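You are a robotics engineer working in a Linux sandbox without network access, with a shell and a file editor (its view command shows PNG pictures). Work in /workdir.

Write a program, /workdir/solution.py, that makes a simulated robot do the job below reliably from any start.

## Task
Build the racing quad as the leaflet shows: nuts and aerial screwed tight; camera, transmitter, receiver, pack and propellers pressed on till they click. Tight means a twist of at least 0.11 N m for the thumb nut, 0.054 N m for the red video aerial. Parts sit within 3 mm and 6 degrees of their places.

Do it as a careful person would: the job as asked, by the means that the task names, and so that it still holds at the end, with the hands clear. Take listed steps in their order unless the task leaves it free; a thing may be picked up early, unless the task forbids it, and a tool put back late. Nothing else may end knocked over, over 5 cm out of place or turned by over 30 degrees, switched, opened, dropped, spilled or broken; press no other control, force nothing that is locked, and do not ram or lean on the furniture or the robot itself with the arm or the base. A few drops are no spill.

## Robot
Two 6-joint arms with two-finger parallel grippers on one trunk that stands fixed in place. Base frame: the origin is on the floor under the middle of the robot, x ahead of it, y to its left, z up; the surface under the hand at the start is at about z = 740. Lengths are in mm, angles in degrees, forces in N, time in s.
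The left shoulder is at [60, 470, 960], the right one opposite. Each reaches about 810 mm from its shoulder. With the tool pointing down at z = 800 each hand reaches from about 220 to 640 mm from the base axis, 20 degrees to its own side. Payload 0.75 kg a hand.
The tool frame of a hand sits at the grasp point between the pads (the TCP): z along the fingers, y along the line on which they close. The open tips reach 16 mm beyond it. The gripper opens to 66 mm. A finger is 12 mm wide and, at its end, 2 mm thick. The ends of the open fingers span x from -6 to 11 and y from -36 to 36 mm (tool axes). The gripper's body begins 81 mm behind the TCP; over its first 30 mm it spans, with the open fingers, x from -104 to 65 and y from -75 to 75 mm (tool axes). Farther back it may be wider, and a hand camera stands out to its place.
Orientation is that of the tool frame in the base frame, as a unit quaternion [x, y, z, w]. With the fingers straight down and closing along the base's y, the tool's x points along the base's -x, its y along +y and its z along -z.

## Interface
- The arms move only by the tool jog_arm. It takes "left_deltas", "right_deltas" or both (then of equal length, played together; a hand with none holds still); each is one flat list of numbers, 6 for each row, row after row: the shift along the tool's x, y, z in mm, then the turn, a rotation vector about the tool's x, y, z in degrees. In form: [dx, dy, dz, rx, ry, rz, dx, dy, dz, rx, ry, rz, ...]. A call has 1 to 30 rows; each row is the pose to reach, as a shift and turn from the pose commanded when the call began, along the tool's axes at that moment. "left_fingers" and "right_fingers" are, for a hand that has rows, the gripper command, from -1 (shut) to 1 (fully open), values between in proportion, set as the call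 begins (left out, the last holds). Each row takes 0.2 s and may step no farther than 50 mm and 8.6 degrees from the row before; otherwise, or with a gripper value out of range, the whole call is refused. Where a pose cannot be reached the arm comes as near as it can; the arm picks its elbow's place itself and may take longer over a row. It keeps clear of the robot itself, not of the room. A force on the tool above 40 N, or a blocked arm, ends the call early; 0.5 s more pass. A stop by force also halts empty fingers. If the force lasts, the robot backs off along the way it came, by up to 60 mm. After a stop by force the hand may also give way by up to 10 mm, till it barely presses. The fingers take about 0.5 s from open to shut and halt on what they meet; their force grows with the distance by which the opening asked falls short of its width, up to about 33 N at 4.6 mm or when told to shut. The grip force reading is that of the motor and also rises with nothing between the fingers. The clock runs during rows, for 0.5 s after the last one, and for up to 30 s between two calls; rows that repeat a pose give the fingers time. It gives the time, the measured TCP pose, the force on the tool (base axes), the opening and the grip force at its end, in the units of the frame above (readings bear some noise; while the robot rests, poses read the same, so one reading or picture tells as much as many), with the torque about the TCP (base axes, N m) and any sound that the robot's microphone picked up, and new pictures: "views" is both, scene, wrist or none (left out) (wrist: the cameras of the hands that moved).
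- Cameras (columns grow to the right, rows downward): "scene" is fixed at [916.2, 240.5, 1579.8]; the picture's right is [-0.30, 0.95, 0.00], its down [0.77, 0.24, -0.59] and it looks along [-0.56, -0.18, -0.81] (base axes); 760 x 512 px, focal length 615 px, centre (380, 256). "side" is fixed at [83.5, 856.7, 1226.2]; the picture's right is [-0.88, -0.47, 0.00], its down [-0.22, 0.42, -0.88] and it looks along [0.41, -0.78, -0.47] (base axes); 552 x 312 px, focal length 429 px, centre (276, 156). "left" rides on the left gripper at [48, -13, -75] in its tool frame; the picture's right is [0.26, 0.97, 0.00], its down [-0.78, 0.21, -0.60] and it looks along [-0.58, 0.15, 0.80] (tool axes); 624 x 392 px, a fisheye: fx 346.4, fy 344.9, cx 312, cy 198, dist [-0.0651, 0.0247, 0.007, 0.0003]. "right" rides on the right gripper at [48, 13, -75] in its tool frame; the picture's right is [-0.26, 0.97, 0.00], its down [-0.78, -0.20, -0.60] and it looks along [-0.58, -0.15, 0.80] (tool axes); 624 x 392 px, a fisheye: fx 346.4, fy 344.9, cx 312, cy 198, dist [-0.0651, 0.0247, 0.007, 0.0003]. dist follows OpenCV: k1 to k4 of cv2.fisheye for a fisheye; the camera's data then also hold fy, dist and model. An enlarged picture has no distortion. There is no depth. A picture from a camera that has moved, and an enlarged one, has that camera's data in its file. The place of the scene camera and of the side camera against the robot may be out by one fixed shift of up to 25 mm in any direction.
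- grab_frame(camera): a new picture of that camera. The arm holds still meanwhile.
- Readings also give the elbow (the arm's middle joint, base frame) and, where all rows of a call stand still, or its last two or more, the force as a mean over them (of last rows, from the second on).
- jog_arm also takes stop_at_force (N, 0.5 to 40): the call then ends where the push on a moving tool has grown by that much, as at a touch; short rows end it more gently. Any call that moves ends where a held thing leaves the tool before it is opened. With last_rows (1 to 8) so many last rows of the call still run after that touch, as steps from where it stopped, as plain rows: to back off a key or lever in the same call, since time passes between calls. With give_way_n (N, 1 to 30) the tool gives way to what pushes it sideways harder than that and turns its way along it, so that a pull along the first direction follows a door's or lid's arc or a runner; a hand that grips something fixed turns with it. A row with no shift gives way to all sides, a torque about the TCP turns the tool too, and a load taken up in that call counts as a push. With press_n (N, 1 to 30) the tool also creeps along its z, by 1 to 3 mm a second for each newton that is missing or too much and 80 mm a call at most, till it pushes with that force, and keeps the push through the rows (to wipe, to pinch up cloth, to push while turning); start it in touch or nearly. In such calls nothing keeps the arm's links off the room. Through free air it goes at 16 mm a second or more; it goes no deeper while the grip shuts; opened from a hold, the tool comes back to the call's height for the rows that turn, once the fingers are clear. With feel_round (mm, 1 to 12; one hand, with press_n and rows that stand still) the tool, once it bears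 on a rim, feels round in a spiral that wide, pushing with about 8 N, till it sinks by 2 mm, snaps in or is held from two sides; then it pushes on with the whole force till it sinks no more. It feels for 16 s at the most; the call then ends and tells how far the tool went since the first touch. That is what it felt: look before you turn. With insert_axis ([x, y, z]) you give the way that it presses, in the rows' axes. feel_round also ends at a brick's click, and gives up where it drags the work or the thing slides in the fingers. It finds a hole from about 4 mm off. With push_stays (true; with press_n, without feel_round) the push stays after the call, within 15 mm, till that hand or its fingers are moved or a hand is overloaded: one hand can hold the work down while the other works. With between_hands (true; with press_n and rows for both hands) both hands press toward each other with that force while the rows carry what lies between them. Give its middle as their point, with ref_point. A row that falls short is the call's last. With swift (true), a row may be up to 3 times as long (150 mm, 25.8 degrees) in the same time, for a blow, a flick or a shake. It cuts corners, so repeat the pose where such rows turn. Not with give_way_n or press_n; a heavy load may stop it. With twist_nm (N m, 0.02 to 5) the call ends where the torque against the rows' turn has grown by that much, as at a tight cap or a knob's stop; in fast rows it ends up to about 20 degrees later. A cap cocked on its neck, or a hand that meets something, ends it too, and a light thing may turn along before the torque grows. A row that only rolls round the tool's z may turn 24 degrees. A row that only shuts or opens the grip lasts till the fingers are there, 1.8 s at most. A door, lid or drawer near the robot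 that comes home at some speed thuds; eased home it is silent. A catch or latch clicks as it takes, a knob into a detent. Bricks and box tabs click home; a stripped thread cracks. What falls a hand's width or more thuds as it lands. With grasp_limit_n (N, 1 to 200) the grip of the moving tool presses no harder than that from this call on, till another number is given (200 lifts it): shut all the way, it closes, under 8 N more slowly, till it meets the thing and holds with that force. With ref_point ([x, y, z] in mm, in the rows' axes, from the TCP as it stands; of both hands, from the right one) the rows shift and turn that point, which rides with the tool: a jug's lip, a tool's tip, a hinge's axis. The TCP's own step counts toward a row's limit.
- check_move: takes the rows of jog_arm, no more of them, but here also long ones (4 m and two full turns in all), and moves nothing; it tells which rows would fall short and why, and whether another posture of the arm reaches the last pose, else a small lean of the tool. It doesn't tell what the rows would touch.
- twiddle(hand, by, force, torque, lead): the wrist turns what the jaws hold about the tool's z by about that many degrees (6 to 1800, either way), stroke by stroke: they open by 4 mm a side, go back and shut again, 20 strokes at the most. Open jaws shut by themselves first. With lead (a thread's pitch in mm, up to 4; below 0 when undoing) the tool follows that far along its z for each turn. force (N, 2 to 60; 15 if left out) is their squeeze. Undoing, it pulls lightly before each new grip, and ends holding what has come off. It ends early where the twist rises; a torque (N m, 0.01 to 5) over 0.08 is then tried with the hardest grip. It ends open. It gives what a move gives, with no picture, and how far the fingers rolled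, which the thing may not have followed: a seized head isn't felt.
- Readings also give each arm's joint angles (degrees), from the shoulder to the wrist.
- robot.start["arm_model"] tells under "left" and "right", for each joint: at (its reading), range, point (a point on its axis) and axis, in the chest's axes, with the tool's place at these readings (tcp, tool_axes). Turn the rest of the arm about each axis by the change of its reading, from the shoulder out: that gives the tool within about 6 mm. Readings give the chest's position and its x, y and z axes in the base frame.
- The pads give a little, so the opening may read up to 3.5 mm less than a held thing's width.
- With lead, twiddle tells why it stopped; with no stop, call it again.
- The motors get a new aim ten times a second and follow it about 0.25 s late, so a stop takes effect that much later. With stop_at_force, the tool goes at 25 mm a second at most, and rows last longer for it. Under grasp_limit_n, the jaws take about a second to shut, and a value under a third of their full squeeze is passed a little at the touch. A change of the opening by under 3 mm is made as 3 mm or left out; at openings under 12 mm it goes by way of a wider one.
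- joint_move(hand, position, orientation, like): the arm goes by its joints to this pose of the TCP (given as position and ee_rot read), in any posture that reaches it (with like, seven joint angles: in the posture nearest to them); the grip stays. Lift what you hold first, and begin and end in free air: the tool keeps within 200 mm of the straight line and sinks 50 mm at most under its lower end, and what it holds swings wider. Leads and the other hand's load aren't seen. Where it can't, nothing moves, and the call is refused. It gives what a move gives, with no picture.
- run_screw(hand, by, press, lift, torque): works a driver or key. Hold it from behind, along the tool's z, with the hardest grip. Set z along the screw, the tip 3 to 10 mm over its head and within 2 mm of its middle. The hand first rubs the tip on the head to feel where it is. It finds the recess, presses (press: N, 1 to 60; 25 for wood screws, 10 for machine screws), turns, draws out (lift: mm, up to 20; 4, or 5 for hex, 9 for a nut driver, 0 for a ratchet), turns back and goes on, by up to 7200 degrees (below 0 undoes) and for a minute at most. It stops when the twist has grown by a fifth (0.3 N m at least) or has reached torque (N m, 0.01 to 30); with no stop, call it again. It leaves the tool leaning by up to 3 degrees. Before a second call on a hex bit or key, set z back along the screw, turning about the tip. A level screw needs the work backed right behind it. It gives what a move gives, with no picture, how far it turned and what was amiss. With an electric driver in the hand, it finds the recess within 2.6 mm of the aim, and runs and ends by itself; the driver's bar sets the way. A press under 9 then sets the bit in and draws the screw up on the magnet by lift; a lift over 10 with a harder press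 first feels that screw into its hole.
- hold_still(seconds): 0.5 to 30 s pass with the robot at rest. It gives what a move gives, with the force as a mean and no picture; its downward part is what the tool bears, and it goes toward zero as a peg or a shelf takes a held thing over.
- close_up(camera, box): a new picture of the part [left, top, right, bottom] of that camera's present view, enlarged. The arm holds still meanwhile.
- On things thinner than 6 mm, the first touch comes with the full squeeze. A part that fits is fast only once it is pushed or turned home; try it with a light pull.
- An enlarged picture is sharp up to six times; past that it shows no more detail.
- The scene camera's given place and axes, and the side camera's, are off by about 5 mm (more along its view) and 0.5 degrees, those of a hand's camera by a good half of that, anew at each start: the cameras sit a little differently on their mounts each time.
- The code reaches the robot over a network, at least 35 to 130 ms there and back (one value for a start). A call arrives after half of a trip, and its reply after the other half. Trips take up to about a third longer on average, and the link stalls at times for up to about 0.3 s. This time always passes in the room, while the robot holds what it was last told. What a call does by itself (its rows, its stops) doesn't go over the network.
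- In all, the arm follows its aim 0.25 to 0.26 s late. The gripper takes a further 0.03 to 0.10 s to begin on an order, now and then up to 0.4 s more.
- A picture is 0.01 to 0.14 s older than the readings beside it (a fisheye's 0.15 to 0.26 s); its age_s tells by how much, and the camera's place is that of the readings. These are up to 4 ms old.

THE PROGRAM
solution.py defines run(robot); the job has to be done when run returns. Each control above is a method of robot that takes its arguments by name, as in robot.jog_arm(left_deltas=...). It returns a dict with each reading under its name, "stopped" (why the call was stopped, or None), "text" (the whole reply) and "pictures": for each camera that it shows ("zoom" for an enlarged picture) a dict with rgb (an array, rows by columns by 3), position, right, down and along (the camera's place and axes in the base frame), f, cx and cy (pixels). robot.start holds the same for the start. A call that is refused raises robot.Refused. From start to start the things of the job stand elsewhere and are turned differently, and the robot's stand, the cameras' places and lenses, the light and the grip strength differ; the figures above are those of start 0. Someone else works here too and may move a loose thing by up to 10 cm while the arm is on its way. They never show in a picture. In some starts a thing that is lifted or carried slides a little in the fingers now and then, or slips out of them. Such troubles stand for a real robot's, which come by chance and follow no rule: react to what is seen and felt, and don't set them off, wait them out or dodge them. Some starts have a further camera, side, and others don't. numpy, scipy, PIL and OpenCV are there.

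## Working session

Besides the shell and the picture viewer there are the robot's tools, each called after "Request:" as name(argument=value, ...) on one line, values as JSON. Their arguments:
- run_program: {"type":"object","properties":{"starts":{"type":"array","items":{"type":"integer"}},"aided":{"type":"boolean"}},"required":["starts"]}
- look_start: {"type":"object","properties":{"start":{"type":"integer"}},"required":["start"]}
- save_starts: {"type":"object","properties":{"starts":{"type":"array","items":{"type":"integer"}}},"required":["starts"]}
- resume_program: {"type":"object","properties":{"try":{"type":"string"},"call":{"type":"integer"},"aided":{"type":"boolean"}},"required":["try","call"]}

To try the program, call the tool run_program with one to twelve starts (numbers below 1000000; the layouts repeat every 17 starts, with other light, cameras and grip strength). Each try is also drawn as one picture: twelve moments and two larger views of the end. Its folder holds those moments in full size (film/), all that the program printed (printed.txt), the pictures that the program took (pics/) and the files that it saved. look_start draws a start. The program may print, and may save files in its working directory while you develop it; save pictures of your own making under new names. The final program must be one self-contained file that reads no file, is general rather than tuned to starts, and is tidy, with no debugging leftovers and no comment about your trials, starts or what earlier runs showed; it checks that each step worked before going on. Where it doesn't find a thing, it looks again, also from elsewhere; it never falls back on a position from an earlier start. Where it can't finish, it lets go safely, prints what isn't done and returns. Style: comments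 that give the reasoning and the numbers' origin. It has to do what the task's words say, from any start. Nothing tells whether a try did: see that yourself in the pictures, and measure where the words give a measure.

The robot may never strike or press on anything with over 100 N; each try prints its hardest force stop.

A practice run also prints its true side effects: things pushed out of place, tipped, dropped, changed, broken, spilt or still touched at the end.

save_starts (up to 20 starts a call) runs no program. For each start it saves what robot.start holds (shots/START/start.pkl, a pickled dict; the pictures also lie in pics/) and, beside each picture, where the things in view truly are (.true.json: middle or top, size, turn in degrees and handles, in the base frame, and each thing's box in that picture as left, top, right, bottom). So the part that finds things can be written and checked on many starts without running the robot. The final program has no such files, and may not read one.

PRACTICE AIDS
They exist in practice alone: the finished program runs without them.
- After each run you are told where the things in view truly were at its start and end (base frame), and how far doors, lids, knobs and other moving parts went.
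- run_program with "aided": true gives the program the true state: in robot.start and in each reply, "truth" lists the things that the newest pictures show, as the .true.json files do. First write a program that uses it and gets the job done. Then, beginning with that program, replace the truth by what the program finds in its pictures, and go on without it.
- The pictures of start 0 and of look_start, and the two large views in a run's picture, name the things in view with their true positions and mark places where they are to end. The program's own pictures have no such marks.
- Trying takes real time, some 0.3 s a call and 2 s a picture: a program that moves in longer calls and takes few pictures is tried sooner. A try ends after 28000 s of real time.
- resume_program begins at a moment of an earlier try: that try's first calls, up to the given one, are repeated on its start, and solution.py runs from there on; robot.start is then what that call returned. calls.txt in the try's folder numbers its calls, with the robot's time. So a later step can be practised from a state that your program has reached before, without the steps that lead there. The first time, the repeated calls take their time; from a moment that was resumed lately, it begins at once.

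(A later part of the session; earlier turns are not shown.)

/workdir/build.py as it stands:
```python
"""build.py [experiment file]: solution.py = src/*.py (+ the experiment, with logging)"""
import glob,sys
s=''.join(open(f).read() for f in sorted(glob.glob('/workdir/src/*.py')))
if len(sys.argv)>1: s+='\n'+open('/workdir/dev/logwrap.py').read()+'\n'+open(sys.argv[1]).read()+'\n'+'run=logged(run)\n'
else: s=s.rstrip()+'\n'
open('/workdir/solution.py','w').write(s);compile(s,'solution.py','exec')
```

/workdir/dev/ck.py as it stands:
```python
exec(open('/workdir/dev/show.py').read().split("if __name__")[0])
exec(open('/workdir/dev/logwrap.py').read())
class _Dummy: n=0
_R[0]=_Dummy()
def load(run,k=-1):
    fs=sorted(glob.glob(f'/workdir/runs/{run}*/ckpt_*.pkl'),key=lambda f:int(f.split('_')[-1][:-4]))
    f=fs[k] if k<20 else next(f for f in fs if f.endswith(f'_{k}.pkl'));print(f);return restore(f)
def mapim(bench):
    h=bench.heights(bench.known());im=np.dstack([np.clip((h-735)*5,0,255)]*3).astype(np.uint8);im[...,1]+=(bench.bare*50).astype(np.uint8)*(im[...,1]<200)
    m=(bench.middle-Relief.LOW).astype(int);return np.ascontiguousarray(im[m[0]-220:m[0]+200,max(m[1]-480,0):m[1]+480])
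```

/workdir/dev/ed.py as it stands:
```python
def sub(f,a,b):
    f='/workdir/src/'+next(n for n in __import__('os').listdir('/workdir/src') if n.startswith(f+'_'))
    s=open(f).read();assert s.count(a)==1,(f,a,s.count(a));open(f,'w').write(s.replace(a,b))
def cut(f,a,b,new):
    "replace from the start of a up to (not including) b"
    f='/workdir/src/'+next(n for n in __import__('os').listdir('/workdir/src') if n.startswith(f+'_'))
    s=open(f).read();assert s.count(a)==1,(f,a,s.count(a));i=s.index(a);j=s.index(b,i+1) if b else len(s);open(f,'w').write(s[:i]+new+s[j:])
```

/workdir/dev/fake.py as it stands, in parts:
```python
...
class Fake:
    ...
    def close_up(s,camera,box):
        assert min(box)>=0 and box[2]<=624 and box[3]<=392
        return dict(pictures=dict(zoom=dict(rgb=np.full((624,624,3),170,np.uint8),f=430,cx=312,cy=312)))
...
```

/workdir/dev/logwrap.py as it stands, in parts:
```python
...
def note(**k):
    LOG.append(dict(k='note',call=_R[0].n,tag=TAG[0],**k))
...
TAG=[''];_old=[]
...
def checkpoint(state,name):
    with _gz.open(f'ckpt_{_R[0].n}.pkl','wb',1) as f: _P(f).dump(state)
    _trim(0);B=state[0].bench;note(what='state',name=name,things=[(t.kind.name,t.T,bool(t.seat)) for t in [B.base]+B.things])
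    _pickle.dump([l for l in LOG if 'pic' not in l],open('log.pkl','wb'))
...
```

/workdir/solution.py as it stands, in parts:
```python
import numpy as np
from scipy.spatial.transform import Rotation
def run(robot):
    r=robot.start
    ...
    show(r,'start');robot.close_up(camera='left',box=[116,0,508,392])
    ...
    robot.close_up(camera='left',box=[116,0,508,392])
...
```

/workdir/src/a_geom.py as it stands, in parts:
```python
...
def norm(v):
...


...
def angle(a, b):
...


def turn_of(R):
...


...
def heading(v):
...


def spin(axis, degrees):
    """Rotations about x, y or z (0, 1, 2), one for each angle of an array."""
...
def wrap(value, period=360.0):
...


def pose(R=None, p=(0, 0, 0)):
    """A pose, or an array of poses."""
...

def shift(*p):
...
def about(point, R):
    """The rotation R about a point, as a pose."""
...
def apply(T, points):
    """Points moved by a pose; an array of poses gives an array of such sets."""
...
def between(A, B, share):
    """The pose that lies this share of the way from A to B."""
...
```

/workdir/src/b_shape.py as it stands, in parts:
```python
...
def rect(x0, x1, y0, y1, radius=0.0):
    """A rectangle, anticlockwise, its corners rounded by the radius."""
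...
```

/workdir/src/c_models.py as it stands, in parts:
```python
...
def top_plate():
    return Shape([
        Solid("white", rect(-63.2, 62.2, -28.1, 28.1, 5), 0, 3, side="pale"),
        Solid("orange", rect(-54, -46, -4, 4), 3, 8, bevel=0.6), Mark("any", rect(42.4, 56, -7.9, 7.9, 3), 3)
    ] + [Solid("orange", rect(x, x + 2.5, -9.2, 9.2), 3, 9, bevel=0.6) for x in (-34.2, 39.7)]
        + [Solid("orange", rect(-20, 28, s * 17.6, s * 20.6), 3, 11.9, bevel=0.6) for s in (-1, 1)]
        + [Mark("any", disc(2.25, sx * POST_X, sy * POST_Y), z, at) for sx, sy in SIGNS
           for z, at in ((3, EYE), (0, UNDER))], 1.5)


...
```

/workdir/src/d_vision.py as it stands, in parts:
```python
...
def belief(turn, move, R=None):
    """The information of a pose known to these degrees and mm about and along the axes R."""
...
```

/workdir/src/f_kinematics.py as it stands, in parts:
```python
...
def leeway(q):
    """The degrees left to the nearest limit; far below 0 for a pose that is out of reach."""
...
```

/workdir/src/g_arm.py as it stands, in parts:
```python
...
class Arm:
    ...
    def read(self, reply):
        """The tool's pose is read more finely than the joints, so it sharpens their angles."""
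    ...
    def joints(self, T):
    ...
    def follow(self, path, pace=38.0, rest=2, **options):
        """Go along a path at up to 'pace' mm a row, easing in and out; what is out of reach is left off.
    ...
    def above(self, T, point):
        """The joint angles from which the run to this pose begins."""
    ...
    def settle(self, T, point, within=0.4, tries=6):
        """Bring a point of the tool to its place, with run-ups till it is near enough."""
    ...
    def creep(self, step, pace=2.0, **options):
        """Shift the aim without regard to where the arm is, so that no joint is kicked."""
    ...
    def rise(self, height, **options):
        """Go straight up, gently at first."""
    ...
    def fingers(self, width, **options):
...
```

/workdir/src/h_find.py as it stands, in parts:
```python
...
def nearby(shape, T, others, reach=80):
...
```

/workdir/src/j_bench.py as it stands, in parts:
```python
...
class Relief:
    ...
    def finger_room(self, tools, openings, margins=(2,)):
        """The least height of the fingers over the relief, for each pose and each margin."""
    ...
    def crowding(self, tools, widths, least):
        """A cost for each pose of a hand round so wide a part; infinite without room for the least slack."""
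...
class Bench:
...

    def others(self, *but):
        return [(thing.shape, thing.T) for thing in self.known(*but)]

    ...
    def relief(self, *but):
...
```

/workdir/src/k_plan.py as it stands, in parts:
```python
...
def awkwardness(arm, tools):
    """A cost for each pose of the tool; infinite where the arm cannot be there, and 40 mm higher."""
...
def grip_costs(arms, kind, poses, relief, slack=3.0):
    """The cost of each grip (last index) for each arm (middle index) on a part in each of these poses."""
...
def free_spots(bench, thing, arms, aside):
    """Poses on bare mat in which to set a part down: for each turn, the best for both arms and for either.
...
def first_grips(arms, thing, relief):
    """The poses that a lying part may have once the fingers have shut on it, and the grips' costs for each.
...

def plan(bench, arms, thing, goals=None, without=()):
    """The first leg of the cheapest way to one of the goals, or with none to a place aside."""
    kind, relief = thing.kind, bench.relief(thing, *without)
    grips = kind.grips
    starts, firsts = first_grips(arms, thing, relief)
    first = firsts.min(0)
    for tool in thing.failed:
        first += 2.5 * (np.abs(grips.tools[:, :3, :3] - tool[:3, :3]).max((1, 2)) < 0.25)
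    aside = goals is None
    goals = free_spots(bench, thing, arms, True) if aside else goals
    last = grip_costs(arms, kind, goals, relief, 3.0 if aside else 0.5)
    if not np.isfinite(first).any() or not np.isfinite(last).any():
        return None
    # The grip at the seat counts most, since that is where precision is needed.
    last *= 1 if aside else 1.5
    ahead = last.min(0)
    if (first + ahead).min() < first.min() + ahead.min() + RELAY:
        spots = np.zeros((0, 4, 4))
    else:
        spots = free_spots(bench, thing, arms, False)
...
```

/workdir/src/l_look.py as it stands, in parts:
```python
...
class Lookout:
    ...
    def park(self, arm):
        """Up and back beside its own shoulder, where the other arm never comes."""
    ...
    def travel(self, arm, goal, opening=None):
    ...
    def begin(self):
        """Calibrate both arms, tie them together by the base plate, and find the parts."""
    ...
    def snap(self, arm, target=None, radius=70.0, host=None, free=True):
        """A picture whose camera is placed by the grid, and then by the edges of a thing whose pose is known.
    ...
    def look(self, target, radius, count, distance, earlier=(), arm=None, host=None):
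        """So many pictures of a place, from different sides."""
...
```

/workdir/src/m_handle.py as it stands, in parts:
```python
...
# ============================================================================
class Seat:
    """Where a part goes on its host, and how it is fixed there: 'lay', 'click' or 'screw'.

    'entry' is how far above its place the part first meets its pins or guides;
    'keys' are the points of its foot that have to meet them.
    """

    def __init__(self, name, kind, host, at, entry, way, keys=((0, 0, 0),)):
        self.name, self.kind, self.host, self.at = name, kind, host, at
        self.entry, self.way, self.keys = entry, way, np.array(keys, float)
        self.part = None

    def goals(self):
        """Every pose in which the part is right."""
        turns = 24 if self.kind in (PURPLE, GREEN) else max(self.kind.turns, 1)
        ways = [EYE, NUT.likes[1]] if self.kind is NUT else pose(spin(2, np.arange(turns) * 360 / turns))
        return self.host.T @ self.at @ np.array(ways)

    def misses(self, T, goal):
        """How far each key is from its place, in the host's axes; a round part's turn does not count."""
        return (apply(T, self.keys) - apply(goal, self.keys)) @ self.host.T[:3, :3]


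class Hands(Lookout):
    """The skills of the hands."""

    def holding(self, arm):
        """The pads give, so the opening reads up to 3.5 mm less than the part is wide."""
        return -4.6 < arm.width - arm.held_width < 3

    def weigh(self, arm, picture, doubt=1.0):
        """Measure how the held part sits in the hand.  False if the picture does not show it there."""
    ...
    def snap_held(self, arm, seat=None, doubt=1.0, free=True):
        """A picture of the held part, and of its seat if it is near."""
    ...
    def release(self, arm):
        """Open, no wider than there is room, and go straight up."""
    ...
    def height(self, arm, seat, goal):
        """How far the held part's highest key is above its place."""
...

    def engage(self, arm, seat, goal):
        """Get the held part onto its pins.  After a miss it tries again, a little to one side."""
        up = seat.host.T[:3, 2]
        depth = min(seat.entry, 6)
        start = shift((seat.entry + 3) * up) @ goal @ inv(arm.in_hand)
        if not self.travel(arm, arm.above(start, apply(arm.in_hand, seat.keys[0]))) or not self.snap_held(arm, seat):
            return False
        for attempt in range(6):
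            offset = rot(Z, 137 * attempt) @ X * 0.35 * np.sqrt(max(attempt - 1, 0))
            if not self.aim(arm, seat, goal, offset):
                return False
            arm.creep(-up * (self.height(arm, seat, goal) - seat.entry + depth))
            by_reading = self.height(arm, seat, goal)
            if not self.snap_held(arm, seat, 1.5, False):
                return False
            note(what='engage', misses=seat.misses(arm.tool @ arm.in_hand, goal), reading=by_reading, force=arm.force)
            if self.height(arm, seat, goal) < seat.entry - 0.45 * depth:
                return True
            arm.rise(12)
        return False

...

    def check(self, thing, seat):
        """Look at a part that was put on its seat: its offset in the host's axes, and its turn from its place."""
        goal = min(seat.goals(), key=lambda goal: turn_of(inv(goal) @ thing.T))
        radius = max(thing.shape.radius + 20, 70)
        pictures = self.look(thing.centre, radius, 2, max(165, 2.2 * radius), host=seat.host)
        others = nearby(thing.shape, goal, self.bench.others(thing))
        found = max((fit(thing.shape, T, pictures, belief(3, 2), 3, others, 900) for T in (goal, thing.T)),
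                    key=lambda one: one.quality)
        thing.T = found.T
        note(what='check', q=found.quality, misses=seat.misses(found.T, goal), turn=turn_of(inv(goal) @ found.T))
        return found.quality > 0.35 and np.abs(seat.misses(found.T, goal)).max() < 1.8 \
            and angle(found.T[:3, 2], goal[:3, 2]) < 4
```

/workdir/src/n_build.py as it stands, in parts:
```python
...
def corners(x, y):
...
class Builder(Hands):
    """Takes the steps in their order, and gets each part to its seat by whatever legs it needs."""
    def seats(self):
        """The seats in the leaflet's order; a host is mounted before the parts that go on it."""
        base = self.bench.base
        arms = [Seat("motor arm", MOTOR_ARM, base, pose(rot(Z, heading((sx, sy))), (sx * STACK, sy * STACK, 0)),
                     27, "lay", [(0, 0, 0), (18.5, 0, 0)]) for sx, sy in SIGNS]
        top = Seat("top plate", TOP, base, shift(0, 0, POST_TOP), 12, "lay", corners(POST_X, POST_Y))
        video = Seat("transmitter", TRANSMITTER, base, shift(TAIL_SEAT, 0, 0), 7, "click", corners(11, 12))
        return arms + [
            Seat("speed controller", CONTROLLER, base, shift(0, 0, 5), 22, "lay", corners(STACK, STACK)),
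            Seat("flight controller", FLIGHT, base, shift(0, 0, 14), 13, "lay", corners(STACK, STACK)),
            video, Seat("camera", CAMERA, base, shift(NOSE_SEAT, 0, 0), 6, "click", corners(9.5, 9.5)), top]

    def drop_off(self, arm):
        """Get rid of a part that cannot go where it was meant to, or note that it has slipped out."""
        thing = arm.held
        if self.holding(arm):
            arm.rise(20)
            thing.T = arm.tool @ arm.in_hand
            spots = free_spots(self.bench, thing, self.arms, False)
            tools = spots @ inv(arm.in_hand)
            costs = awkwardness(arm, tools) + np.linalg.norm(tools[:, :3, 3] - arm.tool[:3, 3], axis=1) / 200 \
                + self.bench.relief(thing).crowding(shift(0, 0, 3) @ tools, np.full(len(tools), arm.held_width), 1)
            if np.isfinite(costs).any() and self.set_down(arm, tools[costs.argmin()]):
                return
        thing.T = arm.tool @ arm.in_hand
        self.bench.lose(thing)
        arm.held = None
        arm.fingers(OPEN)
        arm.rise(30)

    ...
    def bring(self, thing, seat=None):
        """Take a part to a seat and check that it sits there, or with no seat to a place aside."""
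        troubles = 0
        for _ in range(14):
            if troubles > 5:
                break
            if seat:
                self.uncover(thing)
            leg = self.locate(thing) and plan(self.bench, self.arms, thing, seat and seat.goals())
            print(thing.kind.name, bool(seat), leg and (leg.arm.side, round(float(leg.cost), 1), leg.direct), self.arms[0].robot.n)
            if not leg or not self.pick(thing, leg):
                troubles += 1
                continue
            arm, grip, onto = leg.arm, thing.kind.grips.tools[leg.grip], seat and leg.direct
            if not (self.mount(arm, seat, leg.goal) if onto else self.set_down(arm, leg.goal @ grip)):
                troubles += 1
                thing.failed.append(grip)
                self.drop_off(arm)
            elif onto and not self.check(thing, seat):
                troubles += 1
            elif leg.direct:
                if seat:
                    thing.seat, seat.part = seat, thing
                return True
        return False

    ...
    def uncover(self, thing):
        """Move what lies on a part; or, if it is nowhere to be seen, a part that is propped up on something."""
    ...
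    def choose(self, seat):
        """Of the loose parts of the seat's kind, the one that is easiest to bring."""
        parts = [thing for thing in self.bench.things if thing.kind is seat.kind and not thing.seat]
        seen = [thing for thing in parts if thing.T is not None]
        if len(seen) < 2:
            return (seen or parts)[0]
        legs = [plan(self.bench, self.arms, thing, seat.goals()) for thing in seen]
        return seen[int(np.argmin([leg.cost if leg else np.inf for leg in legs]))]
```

View /workdir/pics/m.png

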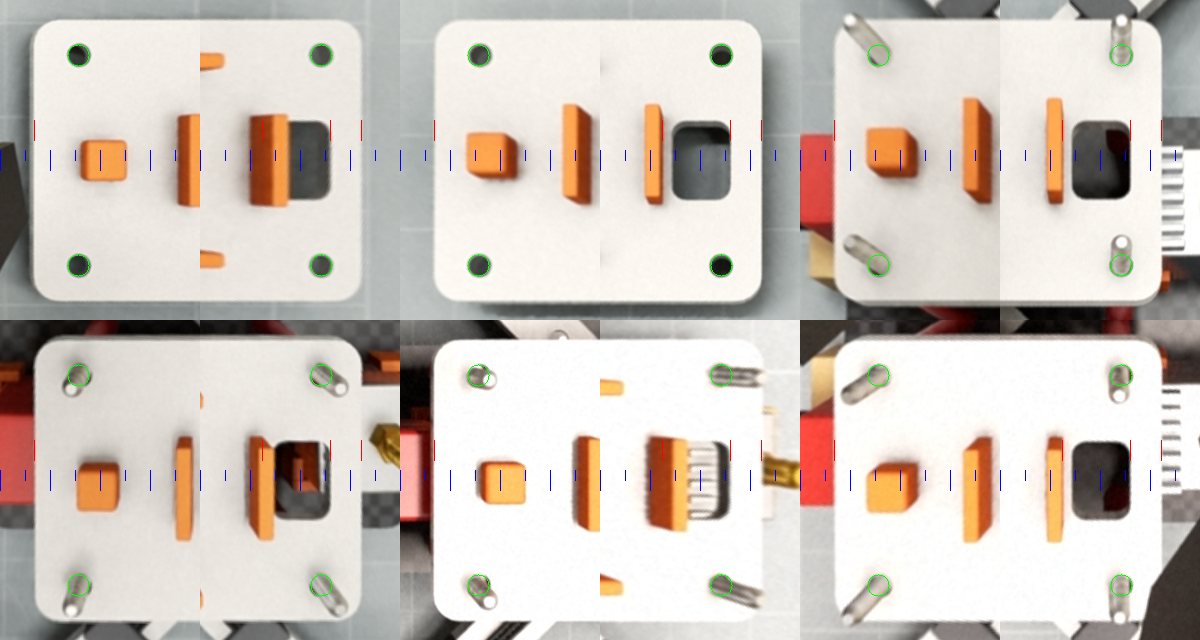

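```bash
cd /workdir && python3 - <<'EOF'
exec(open('dev/ed.py').read())
sub('c','rect(42.4, 56, -7.9, 7.9, 3)','rect(44.2, 56, -7.9, 7.9, 3)')
cut('m','class Seat:','class Hands','''class Seat:
    """Where a part goes on its host, and how it is fixed there: 'lay', 'click' or 'screw'.

    The host is the part on another seat.  'entry' is how far above its place the part
    first meets its pins or guides; 'keys' are the points of its foot that have to meet them.
    """

    def __init__(self, name, kind, under, at, entry, way, keys=((0, 0, 0),)):
        self.name, self.kind, self.under, self.at = name, kind, under, at
        self.entry, self.way, self.keys = entry, way, np.array(keys, float)
        self.part = None

    @property
    def host(self):
        return self.under.part

    def goals(self):
        """Every pose in which the part is right; one that is free to turn comes in steps of 20 degrees."""
        turns = 18 if self.kind in (PURPLE, GREEN, NUT, AERIAL) else self.kind.turns
        ways = pose(spin(2, np.arange(turns) * 360 / turns))
        if self.kind is NUT:
            ways = np.concatenate([ways, ways @ NUT.likes[1]])
        return self.host.T @ self.at @ ways

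    def misses(self, T, goal):
        """How far each key is from its place, in the host's axes; a round part's turn does not count."""
        return (apply(T, self.keys) - apply(goal, self.keys)) @ self.host.T[:3, :3]


''')
cut('n','''        base = self.bench.base
''','''    def drop_off(''','''        base = Seat("base plate", BASE, None, EYE, 0, "lay")
        base.part = self.bench.base
        arms = [Seat("motor arm", MOTOR_ARM, base, pose(rot(Z, heading((sx, sy))), (sx * STACK, sy * STACK, 0)),
                     27, "lay", [(0, 0, 0), (18.5, 0, 0)]) for sx, sy in SIGNS]
        top = Seat("top plate", TOP, base, shift(0, 0, POST_TOP), 12, "lay", corners(POST_X, POST_Y))
        video = Seat("transmitter", TRANSMITTER, base, shift(TAIL_SEAT, 0, 0), 7, "click", corners(11, 12))
        nuts = [Seat("thumb nut", NUT, top, shift(sx * POST_X, sy * POST_Y, 3), 9, "screw") for sx, sy in SIGNS]
        kinds = [PURPLE if sx == sy else GREEN for sx, sy in SIGNS]
        return arms + [
            Seat("speed controller", CONTROLLER, base, shift(0, 0, 5), 22, "lay", corners(STACK, STACK)),
            Seat("flight controller", FLIGHT, base, shift(0, 0, 14), 13, "lay", corners(STACK, STACK)),
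            video, Seat("camera", CAMERA, base, shift(NOSE_SEAT, 0, 0), 6, "click", corners(9.5, 9.5)), top, *nuts,
            Seat("receiver", RECEIVER, top, shift(-50, 0, 3), 5, "click", corners(4, 4)),
            Seat("pack", PACK, top, shift(4, 0, 3), 9, "click", corners(24, 17)),
            Seat("aerial", AERIAL, video, shift(SOCKET, 0, 18), 9, "screw")
        ] + [Seat(kind.name, kind, arm, shift(MOTOR, 0, 22.1), 8.1, "click") for kind, arm in zip(kinds, arms)]

''')
sub('n','''            if seat:
                self.uncover(thing)
''','''            if seat:
                self.uncover(thing)
                if troubles or seat.host.kind is not BASE and not sighted:
                    sighted = self.sight(seat)
''')
sub('n','        troubles = 0\n','        troubles, sighted = 0, False\n')
sub('n','thing, seat and seat.goals())','thing, seat)')
sub('n','plan(self.bench, self.arms, thing, seat.goals()) for','plan(self.bench, self.arms, thing, seat) for')
sub('k','''def plan(bench, arms, thing, goals=None, without=()):
    """The first leg of the cheapest way to one of the goals, or with none to a place aside."""''','''def plan(bench, arms, thing, seat=None, without=()):
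    """The first leg of the cheapest way to a seat, or with none to a place aside."""''')
sub('k','''    aside = goals is None
    goals = free_spots(bench, thing, arms, True) if aside else goals
    last = grip_costs(arms, kind, goals, relief, 3.0 if aside else 0.5)
''','''    aside = seat is None
    goals = free_spots(bench, thing, arms, True) if aside else seat.goals()
    last = grip_costs(arms, kind, goals, relief, 3.0 if aside else 0.5)
    if seat and seat.way == "screw":
        # The grip has to serve for the first stroke too: 40 degrees clockwise at the least, better 80.
        ends = [np.roll(last.reshape(-1, 18, *last.shape[1:]), k, 1).reshape(last.shape) for k in range(5)]
        last = np.max(ends[:3], 0) + np.minimum(0.3 * np.max(ends, 0), 2.5)
''')
cut('m','''    def check(self, thing, seat):''',None,'''    def sight(self, seat):
        """Measure a seat's host afresh: the base plate has play in its jig, and each part on its pins."""
        host = seat.host
        pictures = self.look(apply(host.T, seat.at[:3, 3]), 75, 2, 170)
        others = nearby(host.shape, host.T, self.bench.others(host))
        found = fit(host.shape, host.T, pictures, belief((0.7, 0.7, 2), 1), 3, others, 900)
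        note(what='sight', q=found.quality, off=gap(found.T, host.T))
        if found.quality > 0.4:
            self.bench.move(host, found.T)
        return found.quality > 0.4

    def check(self, thing, seat):
        """Look at a part that was put on its seat.  True if it sits there."""
        host, radius = seat.host, max(thing.shape.radius + 20, 70)
        goal = min(seat.goals(), key=lambda goal: turn_of(inv(goal) @ thing.T))
        pictures = self.look(thing.centre, radius, 2, max(165, 2.2 * radius), host=host)
        others = nearby(thing.shape, goal, self.bench.others(thing))
        found = max((fit(thing.shape, T, pictures, belief(3, 2), 3, others, 900) for T in (goal, thing.T)),
                    key=lambda one: one.quality)
        misses, tilt = seat.misses(found.T, goal), angle(found.T[:3, 2], goal[:3, 2])
        note(what='check', q=found.quality, misses=misses, turn=turn_of(inv(goal) @ found.T), tilt=tilt)
        on_host = inv(host.T) @ found.T
        seen = [picture.host.T for picture in pictures if picture.host.edges > 0.45]
        if seen:
            self.bench.move(host, between(seen[0], seen[-1], 0.5))
        thing.T = host.T @ on_host
        return found.quality > 0.35 and np.abs(misses).max() < 1.8 and tilt < 4


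''')
sub('j','''    def others(self, *but):''','''    def move(self, thing, T):
        """Give a thing a new pose, and take along what is mounted on it."""
        for other in self.things:
            if other.seat and other.seat.host is thing:
                self.move(other, T @ inv(thing.T) @ other.T)
        thing.T = T

    def others(self, *but):''')
sub('m','''        start = shift((seat.entry + 3) * up) @ goal @ inv(arm.in_hand)
        if not self.travel''','''        start = shift((seat.entry + 3) * up) @ goal @ inv(arm.in_hand)
        if not self.fits(arm, goal) or not self.travel''')
sub('m','''    def engage(self''','''    def fits(self, arm, goal):
        """Whether the hand can bring the part there, as it now sits between the fingers."""
        tool = goal[None] @ inv(arm.in_hand)
        room = self.bench.relief(arm.held).finger_room(tool, np.array([arm.held_width]))[0][0]
        return leeway(arm.joints(tool[0])) > 1 and room > -1

    def engage(self''')
EOF
cat > exp/e17.py <<'EOF'
def stroke(b,arm,thing,T,centre,width):
    leans,turns=np.arange(-45,46,5),np.arange(0,-360,-5)
    R=spin(2,turns)[None]@spin(1,leans)[:,None]@DOWN
    tools=pose(R,apply(T,centre)-R@(PAD-1.5*X)).reshape(-1,4,4)
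    cost=awkwardness(arm,tools);ok=np.nonzero(cost<9)[0];free=np.zeros(len(tools),bool)
    free[ok]=np.isfinite(b.bench.relief(thing).crowding(tools[ok],np.full(len(ok),width),3))
    free=free.reshape(len(leans),-1);runs=np.cumprod([np.roll(free,-k,1) for k in range(37)],0).sum(0)-1
    i,j=np.unravel_index((runs-np.abs(leans)[:,None]/4-.3*np.nan_to_num(cost.reshape(runs.shape),posinf=9)).argmax(),runs.shape)
    print('stroke lean',leans[i],'deg',5*runs[i,j]);return tools[i*len(turns)+j],5.*runs[i,j]
def arc(arm,tool,c,a0,a1,dz=0):
    return [arm.joints(shift(0,0,dz*s)@about(c,rot(Z,-(a0+(a1-a0)*s)))@tool) for s in np.linspace(0,1,int(abs(a1-a0)/5)+2)]
def tru(arm,name,c):
    r=arm.robot.close_up(camera=arm.side,box=[116,0,508,392]);t=r.get('truth') or []
    if not tru.shown and t: print(str([x for x in t if name in str(x)])[:700]);tru.shown=True
    t=[x for x in t if name in str(x.get('name'))]
    if not t: return None
    x=min(t,key=lambda x:norm(np.array(x['middle'])-c));return x['middle'],x.get('turn')
tru.shown=False
def say(arm,tag,*more): print(tag,'w',arm.width,'gf',arm.reply[arm.side+'_grip_force'],'F',arm.force,'Tz',arm.reply[arm.side+'_torque'][2],'z',round(arm.tool[2,3],1),*more)
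def screw_test(b,arm,seat,goal,variant):
    thing=arm.held;name='nut' if thing.kind is NUT else 'aerial';up=Z;c=goal[:3,3];cz,width=((0,0,6.8),13.8) if name=='nut' else ((0,0,63),18)
    start=shift((seat.entry+3)*up)@goal@inv(arm.in_hand)
    b.travel(arm,arm.above(start,apply(arm.in_hand,seat.keys[0])));b.snap_held(arm,seat);b.aim(arm,seat,goal,0*X)
    arm.creep(-up*(b.height(arm,seat,goal)-seat.entry+4));b.snap_held(arm,seat,1.5,False)
    mid=c+(0,0,cz[2])-np.r_[b.bench.base.T[:2,3]-np.round((b.bench.base.T[:2,3]-(30,0))/50)*50-(30,0),0]
    say(arm,'down',seat.misses(arm.tool@arm.in_hand,goal),'lean',round(angle(arm.tool[:3,2],-Z)),tru(arm,name,mid))
    arm.creep(-up*3);b.snap_held(arm,seat,1.5,False);say(arm,'down2',seat.misses(arm.tool@arm.in_hand,goal),tru(arm,name,mid))
    tool=shift(0,0,-2)@arm.tool;path=[q for q in itertools.takewhile(lambda q:leeway(q)>4,arc(arm,tool,c,0,120))]
    arm.follow(path);b.snap_held(arm,seat,1.5,False);say(arm,'first',5*len(path),seat.misses(arm.tool@arm.in_hand,goal),tru(arm,name,mid))
    h=b.height(arm,seat,goal);b.release(arm);print('released',tru(arm,name,mid))
    thing.T=shift(0,0,h)@goal
    tool,deg=stroke(b,arm,thing,goal,cz,width)
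    b.travel(arm,arm.above(shift(0,0,h)@tool,PAD),width+8);b.snap(arm,thing.centre,60,seat.host);arm.settle(shift(0,0,h)@tool,PAD,.9,2)
    if variant=='tw':
        for k,(by,tq) in enumerate([(360,.05),(720,.05),(1800,.05),(1800,.13),(360,.2),(360,.4),(360,1.)]):
            r=arm.robot.twiddle(hand=arm.side,by=by,torque=tq,lead=1.);arm.read(r);say(arm,f'tw {by} {tq}',r['time_s'],tru(arm,name,mid))
        arm.read(arm.robot.joint_move(hand=arm.side,position=np.add(arm.reply[arm.side+'_position'],(0,0,60)).tolist(),orientation=arm.reply[arm.side+'_ee_rot']));arm.aim=arm.q.copy()
        return
    z0=None;still=0
    for k in range(30):
        T=shift(0,0,h)@tool
        arm.fingers(0,grasp_limit_n=[15,15,22,200][min(still,3)]);t0=arm.reply[arm.side+'_torque'][2]
        arm.follow(arc(arm,shift(0,0,-1)@T,c,0,deg)[1:]);t=tru(arm,name,mid);say(arm,f's{k} {t0}',t)
        if t:
            if z0 is not None: h+=t[0][2]-z0;still=still+1 if abs(t[0][2]-z0)<.03 else 0
            z0=t[0][2]
        arm.fingers(width+8)
        if still>4: break
        arm.follow(arc(arm,shift(0,0,h)@tool,c,deg,0)[1:])
    arm.fingers(width+8,grasp_limit_n=200);arm.rise(40)
def run(robot):
    b=Builder(robot);TAG[0]='begin'
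    if not b.begin(): return print('no begin')
    print('missing',[t.kind.name for t in b.bench.things if t.T is None])
    seats=b.seats();checkpoint((b,seats),'begin');dx=b.bench.base.T[0,3];dy=b.bench.base.T[1,3]
    s=seats[6] if dy<-25 else seats[8]
    TAG[0]=s.name;ok=b.bring(b.choose(s),s);print(s.name,ok);checkpoint((b,seats),s.name)
    for s,variant in [(seats[15],'own')] if dy<-25 else [(seats[10],'tw'),(seats[9],'own')] if dy<25 else [(seats[10],'own'),(seats[11],'own')]:
        b.mount=lambda arm,seat,goal:screw_test(b,arm,seat,goal,variant) or True
        b.check=lambda thing,seat:print('check',Builder.check(b,thing,seat)) or True
        TAG[0]=s.name;b.bring(b.choose(s),s);del b.mount,b.check;checkpoint((b,seats),s.name)
    for a in b.arms: b.park(a)
EOF
python3 build.py exp/e17.py; python3 -c "
import json;d=json.load(open('shots/0/pics/000_left.true.json'));print(str(d)[:600])" 2>&1 | head; ls shots/0 shots/0/pics
```

```text
{'time_s': 0.0, 'things': [{'name': 'motor arm', 'centre': [392.0, 291.0, 765.0], 'size': [116.0, 28.0, 39.0], 'yaw': 3.0, 'tilt': 5, 'foot_top_z': [740.0, 790.0], 'box': [341, 18, 393, 120]}, {'name': 'motor arm', 'centre': [404.0, 396.0, 768.0], 'size': [116.0, 28.0, 39.0], 'yaw': -90.0, 'tilt': 0, 'foot_top_z': [749.0, 788.0], 'box': [400, 83, 486, 134]}, {'name': 'motor arm', 'centre': [446.0, 396.0, 768.0], 'size': [116.0, 28.0, 39.0], 'yaw': -90.0, 'tilt': 0, 'foot_top_z': [749.0, 788.0], 'box': [386, 115, 471, 162]}, {'name': 'motor arm', 'centre': [488.0, 396.0, 768.0], 'size': [116.0,
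shots/0:
pics
start.pkl

shots/0/pics:
000_left.json
000_left.png
000_left.true.json
000_right.json
000_right.png
000_right.true.json
000_scene.json
000_scene.png
000_scene.true.json
000_side.json
000_side.png
000_side.true.json
```

```bash
cd /workdir && python3 - <<'EOF'
s=open('exp/e17.py').read()
s=s.replace("t=r.get('truth') or []","t=r.get('truth') or [];t=t.get('things',[]) if isinstance(t,dict) else t")
s=s.replace("x['middle'])-c));return x['middle'],x.get('turn')","x['centre'])-c));return x['centre'],x.get('yaw'),x.get('tilt')")
s=s.replace("h+=t[0][2]-z0;still=still+1 if abs(t[0][2]-z0)<.03 else 0","h+=t[0][2]-z0[0][2];still=still+1 if abs(wrap(t[1]-z0[1]))<12 else 0").replace("z0=t[0][2]","z0=t")
open('exp/e17.py','w').write(s)
EOF
python3 build.py exp/e17.py; cat > /tmp/t.py <<'EOF'
exec(open('/workdir/dev/ck.py').read());exec(open('/workdir/exp/e17.py').read())
b,old=load('017_start13');B=b.bench;B.strange=np.zeros_like(B.bare);seats=b.seats()
for s,o in zip(seats,old): s.part=o.part;o.part.seat=s
for s in seats[9:]:
    t0=time.time();t=b.choose(s);p=plan(B,b.arms,t,s);print(s.name,p and (p.arm.side,round(p.cost,1),p.direct),round(time.time()-t0,1))
    if s.way=='screw':
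        for a in b.arms: stroke(b,a,t,s.goals()[0],*(((0,0,6.8),13.8) if s.kind is NUT else ((0,0,63),18)))
    t.T=s.goals()[0];t.seat=s;s.part=t
EOF
python3 /tmp/t.py
```

```text
/workdir/runs/017_start13/ckpt_699.pkl
thumb nut ('right', np.float64(0.9), True) 1.9
stroke lean -20 deg 50
stroke lean 0 deg 180
thumb nut ('right', np.float64(1.0), True) 1.5
stroke lean -20 deg 125
stroke lean 0 deg 180
thumb nut ('left', np.float64(8.8), False) 1.0
stroke lean 0 deg -5
stroke lean -20 deg 80
thumb nut None 0.1
stroke lean 0 deg -5
stroke lean -20 deg 75
receiver ('left', np.float64(7.5), True) 0.0
pack ('right', np.float64(0.2), True) 0.1
aerial ('right', np.float64(4.1), True) 0.1
stroke lean -45 deg 50
stroke lean -35 deg 110
purple propeller ('right', np.float64(0.2), True) 0.1
green propeller ('right', np.float64(0.7), True) 0.1
green propeller ('right', np.float64(0.7), True) 0.0
purple propeller ('right', np.float64(8.3), False) 0.2
```

```bash
cd /workdir && cat >> /tmp/t.py <<'EOF'
EOF
sed -i 's/^for s in seats\[9:\]:/for s in seats[9:12]:/' /tmp/t.py; cat >> /tmp/t.py <<'EOF'
s=seats[12];t=b.choose(s);print(t.T)
if t.T is not None:
    rel=B.relief(t);st,f=first_grips(b.arms,t,rel);print(f.min((0,2)));print(grip_costs(b.arms,NUT,s.goals(),rel,.5).min((0,2)))
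print([x.T is None for x in B.things if x.kind is NUT])
EOF
python3 /tmp/t.py 2>&1 | tail -8
```

```text
stroke lean -20 deg 80
[[  1.     0.01   0.   345.48]
 [ -0.01   1.    -0.    38.39]
 [ -0.     0.     1.   749.  ]
 [  0.     0.     0.     1.  ]]
[inf inf]
[2.07 0.71]
[False, False, False, False]
```

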